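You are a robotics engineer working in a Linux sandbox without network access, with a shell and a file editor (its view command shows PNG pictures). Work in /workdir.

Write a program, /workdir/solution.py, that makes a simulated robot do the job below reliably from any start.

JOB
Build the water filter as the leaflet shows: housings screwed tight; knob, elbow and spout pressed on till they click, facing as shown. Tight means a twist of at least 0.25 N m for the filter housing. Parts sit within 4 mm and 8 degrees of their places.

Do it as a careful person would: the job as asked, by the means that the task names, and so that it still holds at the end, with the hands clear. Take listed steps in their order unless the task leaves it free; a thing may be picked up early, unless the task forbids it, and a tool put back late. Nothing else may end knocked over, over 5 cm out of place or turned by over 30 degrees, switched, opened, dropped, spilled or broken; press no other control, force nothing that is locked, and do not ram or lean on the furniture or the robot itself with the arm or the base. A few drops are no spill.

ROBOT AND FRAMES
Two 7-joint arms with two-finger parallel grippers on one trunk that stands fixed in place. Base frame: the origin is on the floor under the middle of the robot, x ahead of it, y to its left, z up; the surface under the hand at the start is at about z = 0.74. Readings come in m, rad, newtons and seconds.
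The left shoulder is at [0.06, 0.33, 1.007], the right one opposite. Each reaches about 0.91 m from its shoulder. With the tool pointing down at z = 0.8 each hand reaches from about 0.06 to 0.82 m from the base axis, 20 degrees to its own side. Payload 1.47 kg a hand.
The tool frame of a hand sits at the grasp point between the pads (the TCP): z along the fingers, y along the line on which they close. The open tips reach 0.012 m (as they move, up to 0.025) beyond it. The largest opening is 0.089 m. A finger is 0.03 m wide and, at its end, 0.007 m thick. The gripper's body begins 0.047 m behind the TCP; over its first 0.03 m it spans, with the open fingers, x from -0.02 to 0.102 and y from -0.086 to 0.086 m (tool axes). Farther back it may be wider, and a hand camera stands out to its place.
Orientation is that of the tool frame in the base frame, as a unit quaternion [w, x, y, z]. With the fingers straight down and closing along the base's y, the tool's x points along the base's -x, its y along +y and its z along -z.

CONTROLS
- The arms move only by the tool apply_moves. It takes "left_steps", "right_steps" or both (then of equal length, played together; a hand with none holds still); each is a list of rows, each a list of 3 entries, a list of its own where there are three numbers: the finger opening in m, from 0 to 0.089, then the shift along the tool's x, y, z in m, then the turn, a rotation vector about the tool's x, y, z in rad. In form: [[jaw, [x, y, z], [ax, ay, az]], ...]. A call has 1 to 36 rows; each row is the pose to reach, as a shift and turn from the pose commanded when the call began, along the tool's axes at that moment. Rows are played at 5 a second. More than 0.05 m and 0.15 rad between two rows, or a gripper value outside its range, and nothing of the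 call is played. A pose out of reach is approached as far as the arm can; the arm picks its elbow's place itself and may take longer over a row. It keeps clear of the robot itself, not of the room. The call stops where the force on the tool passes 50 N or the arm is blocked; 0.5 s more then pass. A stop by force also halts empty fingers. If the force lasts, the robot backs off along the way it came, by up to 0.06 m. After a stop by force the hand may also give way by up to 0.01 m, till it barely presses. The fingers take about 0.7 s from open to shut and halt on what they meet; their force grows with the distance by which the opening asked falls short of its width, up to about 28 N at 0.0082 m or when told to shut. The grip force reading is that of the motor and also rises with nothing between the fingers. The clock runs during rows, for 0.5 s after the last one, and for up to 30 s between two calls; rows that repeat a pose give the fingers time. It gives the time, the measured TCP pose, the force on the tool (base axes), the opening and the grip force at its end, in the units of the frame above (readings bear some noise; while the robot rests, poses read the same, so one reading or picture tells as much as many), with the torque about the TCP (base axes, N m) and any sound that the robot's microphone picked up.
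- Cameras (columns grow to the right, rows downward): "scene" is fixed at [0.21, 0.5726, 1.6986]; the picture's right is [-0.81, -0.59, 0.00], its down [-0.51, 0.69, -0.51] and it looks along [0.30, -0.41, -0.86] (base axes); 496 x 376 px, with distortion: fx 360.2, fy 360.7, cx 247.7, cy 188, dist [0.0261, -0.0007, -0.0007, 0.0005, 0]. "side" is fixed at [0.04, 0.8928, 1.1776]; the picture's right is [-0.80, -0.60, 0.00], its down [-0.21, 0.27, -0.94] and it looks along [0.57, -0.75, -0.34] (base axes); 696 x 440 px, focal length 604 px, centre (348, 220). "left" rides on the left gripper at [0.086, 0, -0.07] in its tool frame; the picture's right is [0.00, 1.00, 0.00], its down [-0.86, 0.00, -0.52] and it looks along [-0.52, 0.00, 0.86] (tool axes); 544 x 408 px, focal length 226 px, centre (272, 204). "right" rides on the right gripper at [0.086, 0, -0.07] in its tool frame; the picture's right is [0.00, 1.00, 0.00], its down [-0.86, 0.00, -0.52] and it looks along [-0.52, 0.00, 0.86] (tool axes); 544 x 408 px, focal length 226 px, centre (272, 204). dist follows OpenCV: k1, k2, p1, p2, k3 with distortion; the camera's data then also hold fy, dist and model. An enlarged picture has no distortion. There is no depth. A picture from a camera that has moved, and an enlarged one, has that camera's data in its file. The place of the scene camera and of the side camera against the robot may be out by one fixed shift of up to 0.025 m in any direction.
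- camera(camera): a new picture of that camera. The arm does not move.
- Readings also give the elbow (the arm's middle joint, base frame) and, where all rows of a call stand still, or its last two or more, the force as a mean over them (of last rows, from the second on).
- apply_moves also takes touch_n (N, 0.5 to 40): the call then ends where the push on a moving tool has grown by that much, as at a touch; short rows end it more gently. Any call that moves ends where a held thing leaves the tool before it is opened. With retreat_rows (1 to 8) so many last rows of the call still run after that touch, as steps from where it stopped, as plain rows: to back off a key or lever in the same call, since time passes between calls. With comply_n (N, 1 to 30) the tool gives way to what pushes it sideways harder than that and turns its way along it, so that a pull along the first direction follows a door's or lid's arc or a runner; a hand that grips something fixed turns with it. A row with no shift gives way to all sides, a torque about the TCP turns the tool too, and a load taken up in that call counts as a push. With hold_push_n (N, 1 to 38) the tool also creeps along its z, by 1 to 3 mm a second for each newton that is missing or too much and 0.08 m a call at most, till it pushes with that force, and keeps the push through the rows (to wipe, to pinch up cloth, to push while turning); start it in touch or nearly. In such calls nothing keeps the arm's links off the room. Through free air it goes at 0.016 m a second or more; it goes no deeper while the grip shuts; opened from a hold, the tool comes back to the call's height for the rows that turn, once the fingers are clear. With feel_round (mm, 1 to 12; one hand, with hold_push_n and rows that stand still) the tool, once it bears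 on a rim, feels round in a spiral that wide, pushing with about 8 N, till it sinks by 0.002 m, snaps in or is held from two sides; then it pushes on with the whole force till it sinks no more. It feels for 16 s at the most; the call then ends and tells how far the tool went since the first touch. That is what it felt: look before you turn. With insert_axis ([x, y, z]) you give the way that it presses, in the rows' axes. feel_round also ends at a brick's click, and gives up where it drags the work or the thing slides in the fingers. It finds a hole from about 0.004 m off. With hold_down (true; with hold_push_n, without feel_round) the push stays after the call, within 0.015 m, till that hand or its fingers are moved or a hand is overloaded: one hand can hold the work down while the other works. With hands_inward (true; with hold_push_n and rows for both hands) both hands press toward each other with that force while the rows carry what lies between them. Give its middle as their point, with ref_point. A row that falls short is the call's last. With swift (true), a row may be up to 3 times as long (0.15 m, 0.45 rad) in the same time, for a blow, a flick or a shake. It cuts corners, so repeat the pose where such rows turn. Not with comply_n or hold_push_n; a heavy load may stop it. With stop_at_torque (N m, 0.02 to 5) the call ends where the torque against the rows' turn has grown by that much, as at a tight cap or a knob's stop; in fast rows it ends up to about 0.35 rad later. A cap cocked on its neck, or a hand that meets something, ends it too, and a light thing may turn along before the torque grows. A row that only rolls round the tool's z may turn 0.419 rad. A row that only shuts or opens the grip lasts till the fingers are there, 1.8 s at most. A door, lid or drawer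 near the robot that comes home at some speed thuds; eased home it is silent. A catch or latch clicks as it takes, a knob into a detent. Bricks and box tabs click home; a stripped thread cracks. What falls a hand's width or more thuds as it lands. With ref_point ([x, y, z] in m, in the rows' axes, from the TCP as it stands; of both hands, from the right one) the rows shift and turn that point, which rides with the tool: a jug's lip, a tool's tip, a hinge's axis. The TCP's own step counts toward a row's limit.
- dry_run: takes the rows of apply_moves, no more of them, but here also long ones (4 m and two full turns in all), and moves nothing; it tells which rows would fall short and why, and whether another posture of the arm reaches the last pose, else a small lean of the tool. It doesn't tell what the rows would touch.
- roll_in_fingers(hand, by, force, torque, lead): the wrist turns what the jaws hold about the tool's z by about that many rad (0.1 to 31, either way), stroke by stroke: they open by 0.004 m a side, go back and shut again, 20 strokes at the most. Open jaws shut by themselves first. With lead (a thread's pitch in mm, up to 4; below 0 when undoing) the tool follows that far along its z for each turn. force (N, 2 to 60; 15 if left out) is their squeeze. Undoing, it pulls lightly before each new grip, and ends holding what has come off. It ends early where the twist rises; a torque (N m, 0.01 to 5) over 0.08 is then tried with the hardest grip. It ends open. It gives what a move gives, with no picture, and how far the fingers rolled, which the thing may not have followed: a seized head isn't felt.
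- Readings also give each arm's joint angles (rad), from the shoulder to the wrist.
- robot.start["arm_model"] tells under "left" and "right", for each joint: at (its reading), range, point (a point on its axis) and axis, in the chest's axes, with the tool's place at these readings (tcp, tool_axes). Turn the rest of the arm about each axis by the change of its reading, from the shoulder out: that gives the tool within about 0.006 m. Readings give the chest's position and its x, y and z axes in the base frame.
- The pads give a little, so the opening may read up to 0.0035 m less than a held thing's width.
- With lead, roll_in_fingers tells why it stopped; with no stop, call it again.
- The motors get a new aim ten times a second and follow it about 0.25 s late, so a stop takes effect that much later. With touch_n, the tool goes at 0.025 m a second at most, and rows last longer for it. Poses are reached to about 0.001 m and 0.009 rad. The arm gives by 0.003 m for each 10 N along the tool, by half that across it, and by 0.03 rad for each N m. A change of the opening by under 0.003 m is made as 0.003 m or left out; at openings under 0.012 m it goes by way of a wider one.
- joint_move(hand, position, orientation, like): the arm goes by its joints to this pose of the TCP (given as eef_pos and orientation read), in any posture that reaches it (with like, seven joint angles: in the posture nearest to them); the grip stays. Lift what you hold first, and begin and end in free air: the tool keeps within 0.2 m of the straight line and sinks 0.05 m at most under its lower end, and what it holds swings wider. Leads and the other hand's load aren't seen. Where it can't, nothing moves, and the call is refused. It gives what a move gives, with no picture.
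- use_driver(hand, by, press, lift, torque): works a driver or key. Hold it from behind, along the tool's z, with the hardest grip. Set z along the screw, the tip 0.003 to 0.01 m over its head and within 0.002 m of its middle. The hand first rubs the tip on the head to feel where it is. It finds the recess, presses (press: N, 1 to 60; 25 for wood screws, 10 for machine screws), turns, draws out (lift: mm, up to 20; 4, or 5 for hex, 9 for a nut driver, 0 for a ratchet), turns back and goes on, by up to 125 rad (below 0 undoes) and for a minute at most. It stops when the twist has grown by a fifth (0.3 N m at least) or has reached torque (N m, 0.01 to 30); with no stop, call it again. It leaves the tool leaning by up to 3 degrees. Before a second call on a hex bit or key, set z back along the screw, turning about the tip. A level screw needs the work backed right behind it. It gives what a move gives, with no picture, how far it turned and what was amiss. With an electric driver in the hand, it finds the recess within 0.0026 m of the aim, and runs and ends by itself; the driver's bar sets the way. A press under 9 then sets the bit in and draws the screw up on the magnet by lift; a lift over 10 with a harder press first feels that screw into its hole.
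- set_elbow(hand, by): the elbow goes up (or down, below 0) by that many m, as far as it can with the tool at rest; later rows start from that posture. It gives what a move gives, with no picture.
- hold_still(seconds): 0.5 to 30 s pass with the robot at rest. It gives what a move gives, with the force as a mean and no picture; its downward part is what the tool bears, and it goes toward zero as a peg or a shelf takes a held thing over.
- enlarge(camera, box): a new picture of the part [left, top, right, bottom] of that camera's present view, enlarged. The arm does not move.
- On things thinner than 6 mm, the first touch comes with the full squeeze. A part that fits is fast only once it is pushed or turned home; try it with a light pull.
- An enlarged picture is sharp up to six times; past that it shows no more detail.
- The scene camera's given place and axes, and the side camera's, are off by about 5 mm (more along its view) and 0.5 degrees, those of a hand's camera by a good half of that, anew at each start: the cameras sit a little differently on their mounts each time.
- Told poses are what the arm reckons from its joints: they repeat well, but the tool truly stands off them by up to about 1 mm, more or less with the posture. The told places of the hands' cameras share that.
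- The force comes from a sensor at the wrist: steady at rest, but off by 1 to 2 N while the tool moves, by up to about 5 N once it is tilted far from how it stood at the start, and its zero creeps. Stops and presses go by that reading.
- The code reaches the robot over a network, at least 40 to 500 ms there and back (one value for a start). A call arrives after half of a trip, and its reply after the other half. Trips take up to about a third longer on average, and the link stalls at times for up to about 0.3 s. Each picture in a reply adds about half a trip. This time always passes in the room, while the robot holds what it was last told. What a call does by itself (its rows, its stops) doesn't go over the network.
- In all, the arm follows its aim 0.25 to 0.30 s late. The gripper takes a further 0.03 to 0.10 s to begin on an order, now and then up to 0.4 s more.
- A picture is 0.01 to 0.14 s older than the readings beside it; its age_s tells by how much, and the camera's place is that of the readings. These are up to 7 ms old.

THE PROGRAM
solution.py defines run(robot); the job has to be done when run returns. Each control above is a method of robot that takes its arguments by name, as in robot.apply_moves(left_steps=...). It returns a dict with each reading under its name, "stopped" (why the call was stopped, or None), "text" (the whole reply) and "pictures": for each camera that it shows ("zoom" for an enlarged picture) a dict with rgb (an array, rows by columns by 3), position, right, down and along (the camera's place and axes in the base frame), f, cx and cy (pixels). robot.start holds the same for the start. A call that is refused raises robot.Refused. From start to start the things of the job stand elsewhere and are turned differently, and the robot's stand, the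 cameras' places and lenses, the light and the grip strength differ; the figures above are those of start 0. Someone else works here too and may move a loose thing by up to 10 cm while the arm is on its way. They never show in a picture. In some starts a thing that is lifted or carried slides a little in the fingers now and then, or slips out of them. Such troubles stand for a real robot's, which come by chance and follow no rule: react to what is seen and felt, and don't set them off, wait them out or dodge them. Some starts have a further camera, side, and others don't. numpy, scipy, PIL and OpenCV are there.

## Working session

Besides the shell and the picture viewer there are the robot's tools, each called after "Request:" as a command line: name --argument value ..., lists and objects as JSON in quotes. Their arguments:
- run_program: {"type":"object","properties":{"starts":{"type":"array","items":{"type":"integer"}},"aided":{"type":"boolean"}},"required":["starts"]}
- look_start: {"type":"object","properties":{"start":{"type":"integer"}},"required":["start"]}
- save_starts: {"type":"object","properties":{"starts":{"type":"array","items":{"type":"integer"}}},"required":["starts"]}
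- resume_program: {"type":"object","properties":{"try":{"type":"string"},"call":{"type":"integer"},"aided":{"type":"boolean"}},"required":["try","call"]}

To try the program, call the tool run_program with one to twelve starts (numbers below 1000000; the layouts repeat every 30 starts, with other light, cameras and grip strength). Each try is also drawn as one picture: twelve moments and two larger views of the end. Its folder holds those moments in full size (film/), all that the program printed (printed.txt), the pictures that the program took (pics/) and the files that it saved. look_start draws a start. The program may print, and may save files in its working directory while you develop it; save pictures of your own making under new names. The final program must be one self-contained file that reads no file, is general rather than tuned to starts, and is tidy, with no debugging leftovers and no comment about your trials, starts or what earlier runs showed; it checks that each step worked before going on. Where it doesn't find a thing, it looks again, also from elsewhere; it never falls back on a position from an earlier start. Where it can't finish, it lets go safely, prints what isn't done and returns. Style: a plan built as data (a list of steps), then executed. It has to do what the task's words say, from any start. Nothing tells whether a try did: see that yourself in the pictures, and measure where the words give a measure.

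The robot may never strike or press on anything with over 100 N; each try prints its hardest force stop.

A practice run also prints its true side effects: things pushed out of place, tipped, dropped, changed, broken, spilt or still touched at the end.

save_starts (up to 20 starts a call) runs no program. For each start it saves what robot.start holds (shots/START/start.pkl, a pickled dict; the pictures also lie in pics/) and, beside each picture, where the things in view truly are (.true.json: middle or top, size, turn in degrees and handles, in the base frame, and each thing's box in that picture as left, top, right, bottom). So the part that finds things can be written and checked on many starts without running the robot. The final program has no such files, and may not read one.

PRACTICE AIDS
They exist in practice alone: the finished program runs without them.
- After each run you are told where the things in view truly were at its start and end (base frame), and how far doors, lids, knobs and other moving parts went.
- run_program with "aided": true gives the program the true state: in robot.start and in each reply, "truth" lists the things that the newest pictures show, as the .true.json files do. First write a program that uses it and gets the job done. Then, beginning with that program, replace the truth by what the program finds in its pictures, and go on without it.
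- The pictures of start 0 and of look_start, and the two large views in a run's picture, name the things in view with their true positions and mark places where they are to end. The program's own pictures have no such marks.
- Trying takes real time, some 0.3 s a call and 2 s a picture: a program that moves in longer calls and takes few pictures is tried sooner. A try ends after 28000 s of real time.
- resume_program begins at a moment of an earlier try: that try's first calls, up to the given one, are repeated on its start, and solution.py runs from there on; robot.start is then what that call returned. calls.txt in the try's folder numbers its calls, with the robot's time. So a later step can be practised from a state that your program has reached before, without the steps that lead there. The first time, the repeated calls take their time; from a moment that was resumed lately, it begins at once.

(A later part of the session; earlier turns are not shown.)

```bash
cd /workdir && cat src/60_planning.py
```

```text
# ---------------------------------------------------------------- choosing grips and paths

NEAR = 0.016
YAWS = np.arange(0, 360, 15)
SPINS = np.array([turn(Z, yaw * DEG) for yaw in YAWS])
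Grip = namedtuple("Grip", "hold pitch width opening loose yaws cost")
Move = namedtuple("Move", "cost hand thing grip hold target")
Target = namedtuple("Target", "pose any_yaw mate depth upright_tool", defaults=(None, 0.0, False))


@lru_cache(None)
def hand_points(millimetres):
    """Points over the hand at a jaw opening, and the room that each should be given."""
    fingers = [carry(s.pose, s.surface(4 * MM if k % 4 < 2 else 7 * MM))
               for k, s in enumerate(finger_solids(millimetres * MM))]
    points = np.vstack(fingers + [carry(s.pose, s.surface(11 * MM)) for s in HAND_BODY])
    return points, np.interp(points[:, 2], (-0.15, -0.05, 0), (12 * MM, 4 * MM, 0))


class Room:
    """The scene as obstacles."""

    def __init__(self, scene, but=()):
        self.obstacles = [(thing, thing.cloud.min(0) - NEAR - 0.01, thing.cloud.max(0) + NEAR + 0.01,
                           [(inverse(T @ s.pose), s) for T, s in thing.placed_solids()])
                          for thing in scene.things if thing not in but]

    def gaps(self, points, margins):
        """The least distance from the points to the table (under None) and to each thing near them."""
        gaps, low, high = {None: (points[:, 2] - margins).min() - TABLE}, points.min(0), points.max(0)
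        for thing, first, last, solids in self.obstacles:
            if (first < high).all() and (last > low).all():
                near = ((points > first) & (points < last)).all(1)
                if near.any():
                    gaps[thing] = min((s.depth(carry(back, points[near])) - margins[near]).min() for back, s in solids)
        return gaps

    def hand_gaps(self, T, opening, load=None):
        points, margins = hand_points(round(opening / MM))
        if load is not None:
            points, margins = np.vstack([points, load]), np.concatenate([margins, np.zeros(len(load))])
        return self.gaps(carry(T, points), margins)

    def crowding(self, T, opening, meant=()):
        """A cost for bringing the hand straight down to T; infinite if it would touch something."""
        gaps = {}
        for height in (0, 0.012, 0.03, 0.06):
            for thing, gap in self.hand_gaps(raised(T, height), opening).items():
                gaps[thing] = min(gap, gaps.get(thing, 1))
                if gap < 0.5 * MM and (thing is None or thing.kind.sure):
                    return np.inf
        return sum(2 * ramp(gap, 3 * MM, 0) ** 2 if thing is None or thing in meant or thing.kind in (BASE, RACK, STAND)
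                   else 5 * ramp(gap, NEAR, 0) ** 3 for thing, gap in gaps.items())

    def path(self, hand, goal, opening):
        """Poses that take the hand and what it holds to the goal, as low as is clear."""
        load = carry(hand.hold, hand.held.kind.cloud) if hand.held else None
        ends = [self.hand_gaps(T, opening, load) for T in (hand.aim, goal)]
        routes = [[goal]]
        for rise, back in product((0, 0.03, 0.06, 0.1, 0.15, 0.2, 0.26), (0, 0.07)):
            top = max(hand.aim[2, 3], goal[2, 3]) + rise
            routes.append([pose(-back * unit((T[:3, 3] - hand.shoulder) * (1, 1, 0))) @ raised(T, top - T[2, 3])
                           for T in (hand.aim, goal)] + [goal])
        best = (-np.inf, None)
        for route in routes:
            poses, here = [], hand.aim
            for corner in route:
                if distance(here, corner) > MM or corner is goal:
                    poses, here = poses + hand.between(here, corner, 0.04), corner
            worst = 0.0 if hand.stretch(np.array(poses)).max() < max(0.99, hand.stretch(goal) + 0.005) else -0.004
            for A, B in zip([hand.aim] + poses, poses):
                for T in hand.between(A, B, 0.021, 0.1):
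                    gaps = self.hand_gaps(T, opening, load)
                    worst = min([worst] + [gap - min(NEAR, *(end.get(thing, 1) - MM for end in ends))
                                           for thing, gap in gaps.items()])
                if worst < best[0]:
                    break
            if worst > best[0]:
                best = (worst, poses)
            if worst >= 0:
                break
        return best[1]


def grips(width, span, wanted, pitches, tips, aside=0, yaws=YAWS, slack=14, loosen=9, spin=0):
    """Ways to grip across a part's upright axis, in mm and degrees.

    The pads are to cover a wanted length of the span of heights. tips lists the heights at which
    the axis may pass the fingers' ends; a pitch of 90 grips the side, and one of 180 the foot.
    """
    result, axis = [], np.arange(span[0] + 0.5, span[1])[:, None] * Z * MM
    reach = tip_reach(width * MM)
    for pitch, tip in product(pitches, tips):
        slant = min(abs(pitch), 180 - abs(pitch))
        corners = (0,) if slant in (0, 90) else (0, 7, 13) if slant <= 30 else (0, -4, -8)
        for corner, deep in product(corners, (3, 6, 11) if slant == 90 else (0,)):
            height, side = (tip, np.sign(pitch)) if abs(pitch) <= 90 else (sum(span) - tip, -np.sign(pitch))
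            hold = (turn(Z, spin * DEG) @ shift(0, aside * MM, height * MM) @ DOWNWARD @ turn(Y, pitch * DEG)
                    @ shift(side * corner * MM, 0, deep * MM - reach))
            x, _, z = carry(inverse(hold), axis).T
            covered = np.sum((np.abs(x) < PAD_HALF) & (z < reach) & (z > reach - 36 * MM))
            if covered >= 0.45 * wanted:
                cost = 6 * max(1 - covered / wanted, 0) + 0.04 * abs(corner) + (3 / deep if deep else 0)
                result.append(Grip(hold, pitch, width * MM, min((width + slack) * MM, WIDEST),
                                   (width + loosen) * MM, yaws, cost))
    return result


SLIGHT, STEEP = (0, -10, 10, -20, 20, -30, 30), (-40, 40, -50, 50, -60, 60)
SIDEWAYS, FROM_FOOT = (-90, 90), (-130, 130, -140, 140)
GRIPS = {RING: [grip for side in (-1, 1)
                for grip in grips(10.5, (0, 4), 3.3, SLIGHT[:5], (-1, 1), side * 22.7, slack=9, loosen=4.5)],
         PLUG: grips(30, (8, 18), 8, SLIGHT + STEEP + FROM_FOOT, (9.5, 11, 12.5)),
         HOUSING: grips(52, (13, 98), 28, SLIGHT + STEEP + FROM_FOOT, (66, 52))
         + grips(52, (13, 98), 28, SIDEWAYS, (45, 65)),
         KNOB: grips(28, (0, 19), 13, SLIGHT + STEEP + FROM_FOOT, (3, 6, 9)) + grips(28, (0, 19), 13, SIDEWAYS, (9,)),
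         CUP: grips(55, (0, 20), 11, SLIGHT, (7, 10, 13)),
         GRATE: grips(55, (5, 15), 8, SLIGHT, (6.5, 8, 10)),
         ELBOW: grips(19, (16, 40), 20, SLIGHT + STEEP[:2], (19, 22), yaws=(90, 270))
         + [grip for side, spin, (pitches, tips) in product((-1, 1), (-9.6, 0, 9.6),
                                                            ((SLIGHT + STEEP, (22, 25)), (SIDEWAYS, (28,))))
            for grip in grips(39.5, (27, 37), 9, pitches, tips, side * 10.3, (90 - side * 90,), spin=spin)],
         SPOUT: grips(9.4, (31, 125), 22, SLIGHT, (100, 95), yaws=(0, 180), slack=25),
         **dict.fromkeys(CARTRIDGES.values(), grips(35, (0, 74), 28, SLIGHT + STEEP + FROM_FOOT, (44, 30))
                         + grips(35, (0, 74), 28, SIDEWAYS, (37,)))}


def best_move(hand, thing, target, scene):
    """The cheapest grip with which a hand can take a thing to a target, or None."""
    choice = [grip for grip in GRIPS[thing.kind] if grip.pitch == 0 or not target.upright_tool]
    holds = SPINS @ np.array([grip.hold for grip in choice])[:, None]
    tools = np.stack([thing.pose @ holds, target.pose @ holds])
    rooms = (Room(scene), Room(scene, [thing]))
    lean, slant = np.arccos(np.clip(-tools[..., 2, 2], -1, 1)), np.abs(tools[..., 2, 1])
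    costs = hand.strain(tools) + (lean / (30 * DEG)) ** 2 + (slant / 0.25) ** 2
    costs[(lean > 72 * DEG) | (slant > 0.4)] = np.inf
    costs[0] += [np.where(np.isin(YAWS, grip.yaws), grip.cost, np.inf) for grip in choice]
    unchecked = np.full(costs.shape, 0.4)
    while True:
        at_start, at_goal = costs + unchecked
        total = at_start + (at_goal.min(1, keepdims=True) if target.any_yaw else at_goal)
        g, a = np.unravel_index(total.argmin(), total.shape)
        b = at_goal[g].argmin() if target.any_yaw else a
        if not np.isfinite(total[g, a]):
            return None
        if not unchecked[0, g, a] and not unchecked[1, g, b]:
            return Move(total[g, a] + 2 * distance(thing.pose, target.pose), hand, thing, choice[g], holds[g, a],
                        target._replace(pose=target.pose @ SPINS[b] @ SPINS[a].T))
        end, k, opening = (0, a, choice[g].opening) if unchecked[0, g, a] else (1, b, choice[g].loose)
        costs[end, g, k] += rooms[end].crowding(tools[end, g, k], opening, (thing, target.mate))
        unchecked[end, g, k] = 0


def free_spots(scene, thing, count):
    """Clear places on the table, well apart, if possible where both hands reach."""
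    spots = np.array(list(product(np.arange(0.31, 0.66, 0.015), np.arange(-0.45, 0.46, 0.015))))
    taken = np.vstack([other.cloud[:, :2] for other in scene.things if other is not thing])
    room = KDTree(taken).query(spots)[0] - thing.kind.reach
    merit = np.minimum(room, 0.05) - 0.12 * np.abs(spots[:, 1]) - 0.1 * np.abs(spots[:, 0] - 0.42)
    merit[room < 0.01] -= 1
    for _ in range(count):
        spot = spots[merit.argmax()]
        merit[np.linalg.norm(spots - spot, axis=1) < 0.09] -= 2
        yield shift(*spot, TABLE)


def find_route(hands, thing, target, scene):
    """The cheapest list of moves that brings a thing to the target, or [] if there is none.

    On the way the thing may be laid down anew, and stood up: on the table, or loosely in its seat.
    """
    def leg(start, goal):
        actual, thing.pose = thing.pose, start
        moves = [best_move(hand, thing, goal, scene) for hand in hands]
        thing.pose = actual
        return min(filter(None, moves), key=lambda move: move.cost, default=None)

    def direct(start):
        return list(filter(None, [leg(start, target)]))

    def by_way_of(stops, onward, start):
        firsts = sorted(filter(None, (leg(start, stop) for stop in stops)), key=lambda move: move.cost)
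        best = []
        for first in firsts:
            if route_cost([first]) + 4 < route_cost(best):
                rest = onward(first.target.pose)
                best = min(best, rest and [first] + rest, key=route_cost)
        return best

    def standing_up(start):
        best = direct(start)
        return best if route_cost(best) < 11 else min(best, by_way_of(standing, direct, start), key=route_cost)

    spots, kind = list(free_spots(scene, thing, 4)), thing.kind
    standing = [Target(spot, True) for spot in spots] if kind.round else [target._replace(any_yaw=True)]
    lying = [Target(spot @ turn(Z, yaw * DEG - heading(rest[:3, 2])) @ rest, kind.round)
             for spot in spots[:3] for rest in kind.rests if abs(rest[2, 2]) < 0.3 for yaw in (130, 180, 230)]
    best = standing_up(thing.pose)
    return best if route_cost(best) < 24 else min(best, by_way_of(lying, standing_up, thing.pose), key=route_cost)


def route_cost(moves):
    return sum(move.cost + 4 for move in moves) if moves else np.inf
```

```bash
cd /workdir && cat src/70_handling.py src/80_steps.py
```

```text
# ---------------------------------------------------------------- looking, taking and putting

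SURVEY = [(0.50, 0.03, -0.08), (0.62, 0.16, 0.05), (0.52, 0.32, -0.1), (0.68, 0.47, 0.02), (0.52, 0.52, -0.03)]
SECOND_SURVEY = [(0.40, 0.10, 0.03), (0.74, 0.18, -0.05), (0.42, 0.42, 0.06), (0.76, 0.40, -0.12)]
HOVER = 0.025


def hover_over(thing, T):
    return raised(T, max(0.07, thing.cloud[:, 2].max() + 0.045 - T[2, 3]))


class Worker:
    """The two hands and what they know of the table."""

    def __init__(self, robot):
        self.scene, self.lost = Scene(), []
        self.hands = [Hand(robot, "left"), Hand(robot, "right")]

    # -- getting about

    def travel(self, hand, goal, jaw=None):
        """Go to a pose through free air, with the other hand out of the way."""
        for other in self.hands:
            if other is not hand or (abs(hand.joints[2]) > 0.8 and not hand.held):
                self.park(other)
        self.fly(hand, goal, jaw)

    def fly(self, hand, goal, jaw=None):
        poses = Room(self.scene, [hand.held]).path(hand, goal, max(jaw or 0, hand.opening))
        hand.jaw = jaw or hand.jaw
        stopped = hand.play(poses)
        self.check_hold(hand)
        if stopped:
            raise Trouble(f"the {hand.side} hand was stopped on its way")

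    def park(self, hand):
        if distance(hand.pose, hand.home) > 0.01:
            self.fly(hand, hand.home)
        if abs(hand.joints[2]) > 0.3:
            hand.raise_elbow()

    def miss(self, thing, why):
        """Note that a thing has to be looked for, and give up this try."""
        thing.built_in = False
        self.lost.append(thing)
        raise Trouble(f"the {thing.kind.name} {why}")

    def check_hold(self, hand):
        if hand.held and hand.opening < 2.5 * MM:
            thing, hand.held = hand.held, None
            hand.set_jaw(0.02)
            self.miss(thing, "slipped out of the fingers")

    # -- looking

    def overview(self, hand, places, height=0.41):
        views = []
        for x, y, ahead in places:
            self.travel(hand, hand.viewpoint(np.array([x, y * hand.sign, TABLE]), height, 90 * DEG, ahead * X), WIDEST)
            views.append(hand.wide_view())
        return views

    def calibrate(self, hand, base):
        """Find how the hand's camera sits; gives the base's pose as this hand sees it."""
        middle, views = carry(base.pose, (-0.03, -0.02, DECK * MM)), []
        for turned, aside in ((50, -0.06 * X), (150, 0.05 * hand.sign * Y), (250, -0.06 * X + 0.1 * hand.sign * Y)):
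            self.travel(hand, hand.viewpoint(middle, 0.26, turned * DEG, aside), 0.056)
            hand.play([hand.aim])
            views.append(hand.picture((108, 24, 436, 270)))
        self.travel(hand, hand.viewpoint(np.array([0.5, 0.35 * hand.sign, TABLE]), 0.3, 180 * DEG), 0.056)
        seen, support = calibrate(hand, base.pose, views, hand.picture((172, 215, 372, 365)))
        if support < CLEAR:
            raise Trouble(f"the {hand.side} camera does not show the base clearly")
        return frame((*seen[:2, 3], TABLE), Z, seen[:3, 0])

    def survey(self):
        """Find everything on the table, and how the cameras sit on the hands."""
        self.scene, views = Scene(), []
        for hand in self.hands:
            views += self.overview(hand, SURVEY)
            hand.wood = wood_tone(views[-len(SURVEY):])
        base = Thing(BASE, np.eye(4))
        if self.scene.search([base], views, rests=[shift(z=TABLE)], yaws=FACING):
            raise Trouble("the base was not found")
        left, right = self.hands
        base.pose = self.calibrate(right, base)
        left.correct_by(pose((base.pose - self.calibrate(left, base))[:3, 3]))
        for hand in self.hands:
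            if self.scene.take_stock(views):
                views += self.overview(hand, SECOND_SURVEY, 0.33)
        self.scene.take_stock(views)
        self.scene.note_clutter(views)

    def find_again(self, thing):
        """Look for a thing, first round the place where it was and then all over the table."""
        x, y, _ = thing.middle
        hands = sorted(self.hands, key=lambda hand: -hand.sign * y)
        near = [(x + dx, abs(y) + dy, ahead) for dx, dy, ahead in ((-0.04, 0.04, -0.07), (0.03, -0.04, 0.05))]
        views = []
        for hand, places, height in [(hands[0], near, 0.33), *product(hands, [SURVEY], [0.41]),
                                     *product(hands, [SECOND_SURVEY], [0.33])]:
            views += self.overview(hand, places, height)
            if not self.scene.search([thing], views):
                return
        self.scene.things = [other for other in self.scene.things if other is not thing]
        raise Trouble(f"the {thing.kind.name} was not found")

    def sight(self, thing, view, span):
        """Correct a resting thing's pose from a close picture; gives whether it was seen."""
        screens = self.scene.screens([thing])
        spin = 0 if thing.kind.round and abs(thing.pose[2, 2]) > 0.99 else 8
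        T, support = locate(thing.kind, thing.pose, [view], (span, span, 0, 0, 0, spin), screens)
        score = support * np.sqrt(colour_fit(thing.kind, T, [view], screens))
        if score > SEEN:
            thing.pose = T
        return score > SEEN

    def sight_held(self, hand, view):
        """Correct the pose in which the hand holds its thing; gives whether it was seen.

        A slide along the fingers is hard to tell from the picture, so a small one is not believed.
        """
        kind, T = hand.held.kind, view.tool @ hand.hold
        pads = view.tool @ shift(z=tip_reach(hand.opening) - 0.01)
        free, support = locate(kind, T, [view], (8, 0, 8, 0, 10, 0), pivot=pads)
        slide = carry(inverse(pads) @ free @ inverse(T), pads[:3, 3])[2]
        firm = abs(slide) < 2.5 * MM
        T, support = fit(kind, pose(-slide * firm * pads[:3, 2]) @ free, [view],
                         (3, 1, 0 if firm else 3, 0.7, 3, 0.7 if kind.round else 3), pivot=pads)
        if support > CLEAR:
            hand.hold, hand.held.pose = inverse(view.tool) @ T, T
        return support > CLEAR

    # -- taking and putting

    def take(self, move):
        hand, thing = move.hand, move.thing
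        self.travel(hand, hover_over(thing, thing.pose @ move.hold), move.grip.opening)
        hand.play([hand.aim])
        if not self.sight(thing, hand.view_of(thing.cloud, 0.02), 6):
            self.miss(thing, "is not where it was")
        grip = thing.pose @ move.hold
        hand.go(raised(grip, hand.aim[2, 3] - grip[2, 3]))
        if hand.go(raised(grip, 4 * MM), 0.02, touch_n=6):
            hand.shunned.append(grip)
            self.miss(thing, "was in the fingers' way")
        hand.go_exactly(grip, touch_n=6)
        hand.set_jaw(0)
        if abs(hand.opening - move.grip.width) > 3.5 * MM:
            hand.set_jaw(move.grip.opening)
            hand.shunned.append(grip)
            self.miss(thing, "did not come between the fingers")
        hand.hold = inverse(hand.pose) @ thing.pose
        hand.hold[1, 3] = inverse(move.hold)[1, 3]
        hand.held, hand.grip = thing, move.grip
        hand.go(raised(hand.aim, 0.035), 0.012)
        self.check_hold(hand)

    def line_up(self, hand, target):
        """Hover over the target and look at it and at the held thing; gives the target's pose as seen."""
        thing, mate = hand.held, target.mate
        self.travel(hand, raised(target.pose @ inverse(hand.hold), target.depth + HOVER))
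        hand.play([hand.aim])
        self.check_hold(hand)
        view = hand.view_of(np.vstack([thing.cloud, carry(target.pose, thing.kind.cloud)]), 0.02)
        if not self.sight_held(hand, view):
            raise Trouble(f"the {thing.kind.name} has turned in the fingers")
        if mate is None:
            return target.pose
        T, support = locate(mate.kind, mate.pose, [view], (3, 3, 0, 0, 0, 0), self.scene.screens([mate]))
        if support < SEEN and mate.kind is not BASE:
            self.miss(mate, "is not in its place")
        return pose((T - mate.pose)[:3, 3] * (support > SEEN) * 0.6) @ target.pose

    def lower(self, hand, T, depth):
        """Lower the held thing till it bears; if that is on a rim, feel for the way in."""
        hand.go_exactly(raised(T, depth + HOVER))
        hand.clicked = False
        touched = (hand.go(raised(T, depth + 5 * MM), 0.005, rest=3, touch_n=4)
                   or hand.go(raised(T, -10 * MM), 0.0015, touch_n=3))
        self.check_hold(hand)
        if touched and depth and hand.pose[2, 3] - T[2, 3] > min(depth / 2, 5 * MM):
            hand.play([hand.aim] * 2, hold_push_n=8, feel_round=4, insert_axis=(-hand.aim[2, :3]).tolist())
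            self.check_hold(hand)
        return touched and hand.pose[2, 3] - T[2, 3] < max(depth - 3 * MM, 4 * MM if depth else 12 * MM)

    def put(self, hand, target):
        """Bring the held thing to rest at the target, still in the fingers."""
        for _ in range(3):
            if self.lower(hand, self.line_up(hand, target) @ inverse(hand.hold), target.depth):
                return
            hand.go(raised(hand.aim, target.depth + HOVER), 0.012)
        raise Trouble(f"the {hand.held.kind.name} does not go in")

    def let_go(self, hand, lands=None):
        thing, hand.held = hand.held, None
        hand.set_jaw(hand.grip.loose)
        thing.pose = thing.pose if lands is None else lands
        hand.go(hover_over(thing, hand.aim), 0.015)

    def put_away(self, hand):
        """Set the held thing down on a clear spot, as it hangs in the fingers."""
        thing = hand.held
        way = next(free_spots(self.scene, thing, 1))[:3, 3] - (*thing.middle[:2], thing.cloud[:, 2].min())
        T = pose(way) @ hand.aim
        self.travel(hand, raised(T, 0.05))
        hand.go(raised(T, -0.03), 0.003, touch_n=4)
        self.let_go(hand)
        self.lost.append(thing)

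    def recover(self):
        """After a try that failed: get the hands free, and find what went astray."""
        for hand in sorted(self.hands, key=lambda hand: hand.pose[2, 3]):
            hand.go(raised(hand.aim, np.clip(0.9 - hand.aim[2, 3], 0, 0.08)), 0.02)
            if hand.held:
                self.put_away(hand)
        while self.lost:
            self.find_again(self.lost.pop())


# ---------------------------------------------------------------- making the parts fast

PRESS_LIMIT = 32
TIGHT, THREAD_LEAD = 0.35, 4


def lay_in(worker, hand, seat):
    worker.let_go(hand, seat)


def press(hand, give):
    """Push straight down, harder and harder, till it clicks or the tool has sunk by give (m)."""
    top, before = hand.pose[2, 3], hand.force[2]
    while not hand.clicked and hand.force[2] - before < PRESS_LIMIT and top - hand.pose[2, 3] < give:
        if top - hand.aim[2, 3] > give + 0.015 or hand.go(raised(hand.aim, -1.2 * MM)):
            break
    hand.go(raised(hand.aim, hand.pose[2, 3] - hand.aim[2, 3]), 0.005)


def press_with_fingertips(worker, hand, thing):
    top = carry(thing.pose, (0, 0, thing.kind.height + tip_reach(0)))
    room = Room(worker.scene)
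    T = min((tool_pose(top, yaw * DEG) for yaw in YAWS),
            key=lambda T: hand.strain(T) + room.crowding(raised(T, 0.004), 0))
    hand.set_jaw(0)
    worker.travel(hand, raised(T, HOVER))
    hand.go_exactly(raised(T, 0.008))
    hand.go(raised(T, -0.006), 0.0015, touch_n=3)
    press(hand, 0.005)
    hand.go(hover_over(thing, T), 0.015)


def click_in(worker, hand, seat):
    """Press a part home in the grip; one that slides in the fingers first is pressed on its top."""
    thing = hand.held
    press(hand, 0.022 if thing.kind is SPOUT else 0.006)
    worker.let_go(hand, seat)
    if not hand.clicked and thing.kind is not SPOUT:
        press_with_fingertips(worker, hand, thing)
    if not hand.clicked:
        raise Trouble(f"the {thing.kind.name} did not click")


def screw_on(worker, hand, seat):
    """Turn a housing down its thread till it is tight; one that binds early is turned back."""
    thing, hand.held = hand.held, None
    hand.set_jaw(hand.grip.loose)
    hand.go_exactly(frame((*thing.pose[:2, 3], hand.pose[2, 3]), -Z, hand.pose[:3, 0]))
    rolled, tight = 0.0, False
    for _ in range(3):
        if not tight:
            more, tight = hand.roll(11, TIGHT, THREAD_LEAD)
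            rolled += more
    if tight and rolled > 10:
        thing.pose = seat
    elif tight:
        hand.roll(-rolled - 1, 2 * TIGHT, -THREAD_LEAD)
    hand.set_jaw(hand.grip.loose)
    hand.go(hover_over(thing, hand.aim), 0.015)
    if thing.pose is not seat:
        raise Trouble("the housing did not take its thread")


# ---------------------------------------------------------------- the plan

Step = namedtuple("Step", "words kind mate seat short depth fix")


def on_deck(at, height=0.0):
    return shift(at[0] * MM, at[1] * MM, (DECK + height) * MM)


STAGES = list(zip(("left", "middle", "right"), NECKS, CARTRIDGES.values()))

# seat: where the part ends, on its mate. short: how far above the seat (mm) it first comes
# to rest in the fingers. depth: how far (mm) it has gone into or over its mate by then.
PLAN = [
    *(Step(f"ring round the {side} neck", RING, BASE, on_deck(at), 16, 0, lay_in)
      for side, at, _ in STAGES),
    *(Step(f"{cartridge.name} into the {side} neck", cartridge, BASE, on_deck(at), 0, 17, lay_in)
      for side, at, cartridge in STAGES),
    *(Step(f"plug into the {cartridge.name}", PLUG, cartridge, shift(z=66 * MM), 0, 8, lay_in)
      for _, _, cartridge in STAGES),
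    *(Step(f"housing screwed onto the {side} neck", HOUSING, BASE, on_deck(at, 4), 11, 69, screw_on)
      for side, at, _ in STAGES),
    Step("knob pressed onto the valve", KNOB, BASE, on_deck(VALVE, 4.5), 1.3, 11, click_in),
    Step("elbow pressed into the inlet", ELBOW, BASE, on_deck(INLET, 2), 1.3, 16, click_in),
    Step("cup into its seat", CUP, BASE, on_deck(CUP_SEAT), 0, 5, lay_in),
    Step("grate onto the cup", GRATE, CUP, shift(z=15 * MM), 0, 5, lay_in),
    Step("spout pressed into the outlet", SPOUT, BASE, on_deck(OUTLET, 14), 1.3, 14, click_in),
]
TRIES = 7


def build_in(worker, step):
    """Fetch a part, fit it and check that it sits in its place; gives the part."""
    scene = worker.scene
    mate = scene.every(step.mate)[0]
    if all(thing.built_in for thing in scene.every(step.kind)):
        worker.find_again(Thing(step.kind, mate.pose))
    target = Target(raised(mate.pose @ step.seat, step.short * MM), step.kind.round, mate, step.depth * MM,
                    upright_tool=step.fix is screw_on)
    route = min((find_route(worker.hands, thing, target, scene)
                 for thing in scene.every(step.kind) if not thing.built_in), key=route_cost)
    if not route:
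        raise Trouble(f"no hand can take the {step.kind.name} there")
    for move in route:
        worker.take(move)
        worker.put(move.hand, move.target)
        if move is not route[-1]:
            worker.let_go(move.hand, move.target.pose)
    hand, thing, seat = move.hand, move.thing, raised(move.target.pose, -step.short * MM)
    step.fix(worker, hand, seat)
    if (not worker.sight(thing, hand.view_of(thing.cloud, 0.02), 5) or distance(thing.pose, seat) > 4 * MM
            or np.linalg.norm(rotation_vector(thing.pose, seat)) > 6 * DEG):
        worker.miss(thing, "does not sit in its place")
    thing.built_in = True
    return thing


def run(robot):
    worker, parts = Worker(robot), {}
    worker.survey()
    tries = dict.fromkeys((step.words for step in PLAN), TRIES)
    while True:
        left = [step for step in PLAN if not (step.words in parts and parts[step.words].built_in)]
        if not left or not tries[left[0].words]:
            break
        step = left[0]
        tries[step.words] -= 1
        try:
            worker.recover()
            parts[step.words] = build_in(worker, step)
        except (Trouble, robot.Refused) as trouble:
            print(f"{step.words}: {trouble}")
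    worker.recover()
    for hand in worker.hands:
        worker.park(hand)
    print("Not done: " + "; ".join(step.words for step in left) if left else "The water filter is built.")
```

```bash
cd /workdir && cat exp/dbg.py tools/lib.py tools/build.sh; ls runs/015_start0 | head -20; ls runs/015_start0 | wc -l
```

```text
# ---- development hooks
import pickle, time, glob, os, traceback
np.set_printoptions(precision=4, suppress=True, linewidth=250)
_views = []; _log = open('log.txt', 'w'); _state = dict(calls=0, t=0, truth=None, known={})
def log(*a): print('[%d %.0fs]' % (_state['calls'], _state['t']), *a, file=_log, flush=True)
_print = print
def print(*a, **k):
    if 'file' not in k: log('PRINT', *a)
    _print(*a, **k)
def mm(v): return (np.asarray(v)*1000).round(1)
_oldpic = Hand.picture
def _pic(self, box):
    v = _oldpic(self, box)
    _views.append(None); v.number = len(_views)
    w = _state.get('worker')
    pickle.dump(dict(side=self.side, opening=v.opening, lens=self.lens_error, offset=self.offset, wood=self.wood, truth=_state['truth'], call=_state['calls'],
        held=self.held and self.held.kind.name, hold=self.hold, things=w and [(t.kind.name, t.pose, t.built_in) for t in w.scene.things],
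        pic=dict(rgb=(v.rgb*255).round().astype('u1'), position=v.told[:3,3], right=v.told[:3,0], down=v.told[:3,1], along=v.told[:3,2], f=v.focal, cx=v.principal[0]+.5, cy=v.principal[1]+.5)), open('v%03d.pkl' % v.number, 'wb'))
    return v
Hand.picture = _pic
_oldread = Hand.read
def _read(self, reply):
    r = _oldread(self, reply)
    if reply is not self.robot.start:
        _state['calls'] += 1
        _state['t'] = reply.get('time', _state['t'])
        if reply.get('truth'): _state['truth'] = reply['truth']
        if self.side + '_eef_pos' in reply:
            extra = [l for l in reply['text'].split('\n')[1:] if any(k in l for k in ('reach', 'sound', 'heard', 'click', 'felt', 'feel', 'rolled', 'thud', 'since'))]
            st = str(reply['stopped'] or '').replace('the force on the tool changed by as much as was asked', 'TOUCH')[:90]
            log('  .', self.side[0], self.pose[:3,3], 'w%.1f' % (self.opening*1000), 'F', self.force.round(1), 'J3 %.1f J7 %.1f' % (self.joints[2], self.joints[6]), st, *[e[:170] for e in extra])
    return r
Hand.read = _read
def _wrap(cls, name, show):
    old = getattr(cls, name)
    def new(self, *a, **k):
        return show(old, self, *a, **k)
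    setattr(cls, name, new)
_oldlocate = locate
def locate(kind, T, views, spans, screens=(), pivot=None):
    R, s = _oldlocate(kind, T, views, spans, screens, pivot)
    if len(views) == 1 and _state.get('surveyed'):
        log('locate v%d' % views[0].number, kind.name, 'HELD' if pivot is not None else '', 'sup %.2f col %.2f' % (s, colour_fit(kind, R, views, screens)), 'moved', mm(carry(R, kind.centre)-carry(T, kind.centre)), (T[:3,:3]@rotation_vector(T, R)/DEG).round(1), _truth(kind, R))
    return R, s
def _truth(kind, T):
    c = carry(T, kind.centre); ts = [t for t in _state['truth'] or [] if t['name'] == kind.name]
    if not ts: return ''
    t = min(ts, key=lambda t: np.linalg.norm(t['centre']-c)); return 'TRUTH-est %s tilt %s yaw %s' % (mm(t['centre']-c), t['tilt'], t['yaw'])
def _held(old, self, hand, view):
    b = hand.hold; s = old(self, hand, view); c = hand.held.kind.centre
    log('held v%d' % view.number, hand.held.kind.name, s, 'moved', mm(carry(hand.hold, c)-carry(b, c)), (b[:3,:3]@rotation_vector(b, hand.hold)/DEG).round(1), _truth(hand.held.kind, hand.held.pose)); return s
_wrap(Worker, 'sight_held', _held)
def _cal(old, self, hand, base):
    s = old(self, hand, base); L = hand.lens_error
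    log('calibrated', hand.side, s[:3,3], mm(L[:3,3]), mm(rotation_vector(np.eye(4), L))); return s
_wrap(Worker, 'calibrate', _cal)
def _survey(old, self):
    r = old(self); _state['surveyed'] = True; log('SCENE', [(t.kind.name[:8], t.middle.round(3).tolist()) for t in self.scene.things]); return r
_wrap(Worker, 'survey', _survey)
def _lower(old, self, hand, T, depth):
    r = old(self, hand, T, depth); log('LOWERED', hand.held.kind.name, bool(r), mm(hand.pose[:3,3]-T[:3,3])); return r
_wrap(Worker, 'lower', _lower)
def describe(m):
    if not m: return 'none'
    h=m.hold; P=m.thing.pose@h; G=m.target.pose@h
    f=lambda T:'yaw%d lean%d'%(heading(-T[:3,0])/DEG,angle_between(T[:3,2],-Z)/DEG)
    return '%s %s c%.1f g%.1f w%.0f p%d [%s>%s] to %s'%(m.thing.kind.name,m.hand.side[0],m.cost,m.grip.cost,m.grip.width*1000,m.grip.pitch,f(P),f(G),m.target.pose[:3,3].round(3))
def _take(old, self, move):
    log('TAKE', move.thing.middle.round(3), describe(move)); return old(self, move)
_wrap(Worker, 'take', _take)
def _init(old, self, robot):
    _state['worker'] = self; _print(os.getcwd()); old(self, robot)
_wrap(Worker, '__init__', _init)
def _claim(old, self, wanted, finds):
    r = old(self, wanted, finds)
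    log('claim', ' | '.join('%s %.2f %s z%.1f' % (f.kind.name[:9], f.score, carry(f.pose, f.kind.centre).round(3), f.pose[2,2]) for f in sorted(finds, key=lambda f: -f.score) if f.score > 0.25), 'LEFT', [t.kind.name for t in r]); return r
_wrap(Scene, 'claim', _claim)
import sys, os, glob, pickle, time, json
os.environ['OMP_NUM_THREADS']='1'; os.environ['OPENBLAS_NUM_THREADS']='1'
src=''.join(open(f).read() for f in sorted(glob.glob('/workdir/src/*.py')))
exec(compile(src,'src','exec'))
np.set_printoptions(precision=4, suppress=True, linewidth=200)
class FakeRobot:
    def __init__(s,n): s.start=pickle.load(open(f'/workdir/shots/{n%30}/start.pkl','rb'))
def load_view(path,hands):
    d=pickle.load(open(path,'rb')); h=hands[d['side']]; h.opening=d['opening']
    v=View(h,d['pic']); v.saved=d; return v
def load_run(dirn,n):
    r=FakeRobot(n); hands={s:Hand(r,s) for s in ('left','right')}
    return hands,[load_view(f,hands) for f in sorted(glob.glob(dirn+'/v*.pkl'))]
def survey_dir(n): return '/workdir/runs/%s_start%d'%('011' if n==0 else '012',n)
def bgr(v): return cv2.cvtColor((v.rgb*255).astype('u1'),cv2.COLOR_RGB2BGR)
def draw(v,things,scale=1,img=None,col=(0,255,0),screens=()):
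    if img is None: img=cv2.resize(bgr(v),None,fx=scale,fy=scale,interpolation=cv2.INTER_CUBIC)
    for kind,T in things:
        m=v.visible_edges(T,kind,screens)
        for p in m.pixels: cv2.circle(img,(int(round(((p[0]+.5)*scale-.5)*16)),int(round(((p[1]+.5)*scale-.5)*16))),int(16*0.8),col,-1,cv2.LINE_AA,4)
    return img
def montage(imgs,cols,path,scale=1):
    h=max(i.shape[0] for i in imgs); w=max(i.shape[1] for i in imgs); rows=(len(imgs)+cols-1)//cols
    out=np.zeros((rows*h,cols*w,3),'u1')
    for k,i in enumerate(imgs): out[k//cols*h:k//cols*h+i.shape[0],k%cols*w:k%cols*w+i.shape[1]]=i
    cv2.imwrite(path,cv2.resize(out,None,fx=scale,fy=scale,interpolation=cv2.INTER_AREA))
KINDS={k.name:k for k in [BASE,RING,PLUG,HOUSING,KNOB,ELBOW,CUP,GRATE,SPOUT,RACK,STAND,LEAFLET,*CARTRIDGES.values()]}
def load_scene(n):
    d={}
    for f in glob.glob('/workdir/exp/scenes*.pkl'): d.update(pickle.load(open(f,'rb')))
    S=Scene(); S.things=[Thing(KINDS[k],T) for k,T in d[n]]; r=FakeRobot(n)
    return S,[Hand(r,s) for s in ('left','right')]
def describe(m):
    if not m: return 'none'
    h=m.hold; G=m.target.pose@h
    f=lambda T:'yaw%d lean%d'%(heading(-T[:3,0])/DEG,angle_between(T[:3,2],-Z)/DEG)
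    return '%s c%.1f w%.0f p%d>%s z%.1f %s'%(m.hand.side[0],m.cost,m.grip.width*1000,m.grip.pitch,f(G),m.target.pose[2,2],m.target.pose[:2,3].round(2))
def restore(v,hands):
    """scene and hand state as they were when the view was taken"""
    d=v.saved; h=hands[d['side']]; h.lens_error=d['lens']; h.offset=d.get('offset',np.eye(4)); h.wood=d['wood']
    S=Scene()
    for t in d['things']:
        if t[0] in KINDS: S.things.append(Thing(KINDS[t[0]],t[1])); S.things[-1].built_in=len(t)>2 and t[2]
    return S
#!/bin/bash
# usage: build.sh [extra files...]  -> solution.py
cd /workdir; cat src/*.py "$@" > solution.py; python3 -m py_compile solution.py && rm -rf __pycache__
calls.txt
film
film.png
log.txt
pics
printed.txt
solution.py
v001.pkl
v002.pkl
v003.pkl
v004.pkl
v005.pkl
v006.pkl
v007.pkl
v008.pkl
v009.pkl
v010.pkl
v011.pkl
v012.pkl
v013.pkl
41
```

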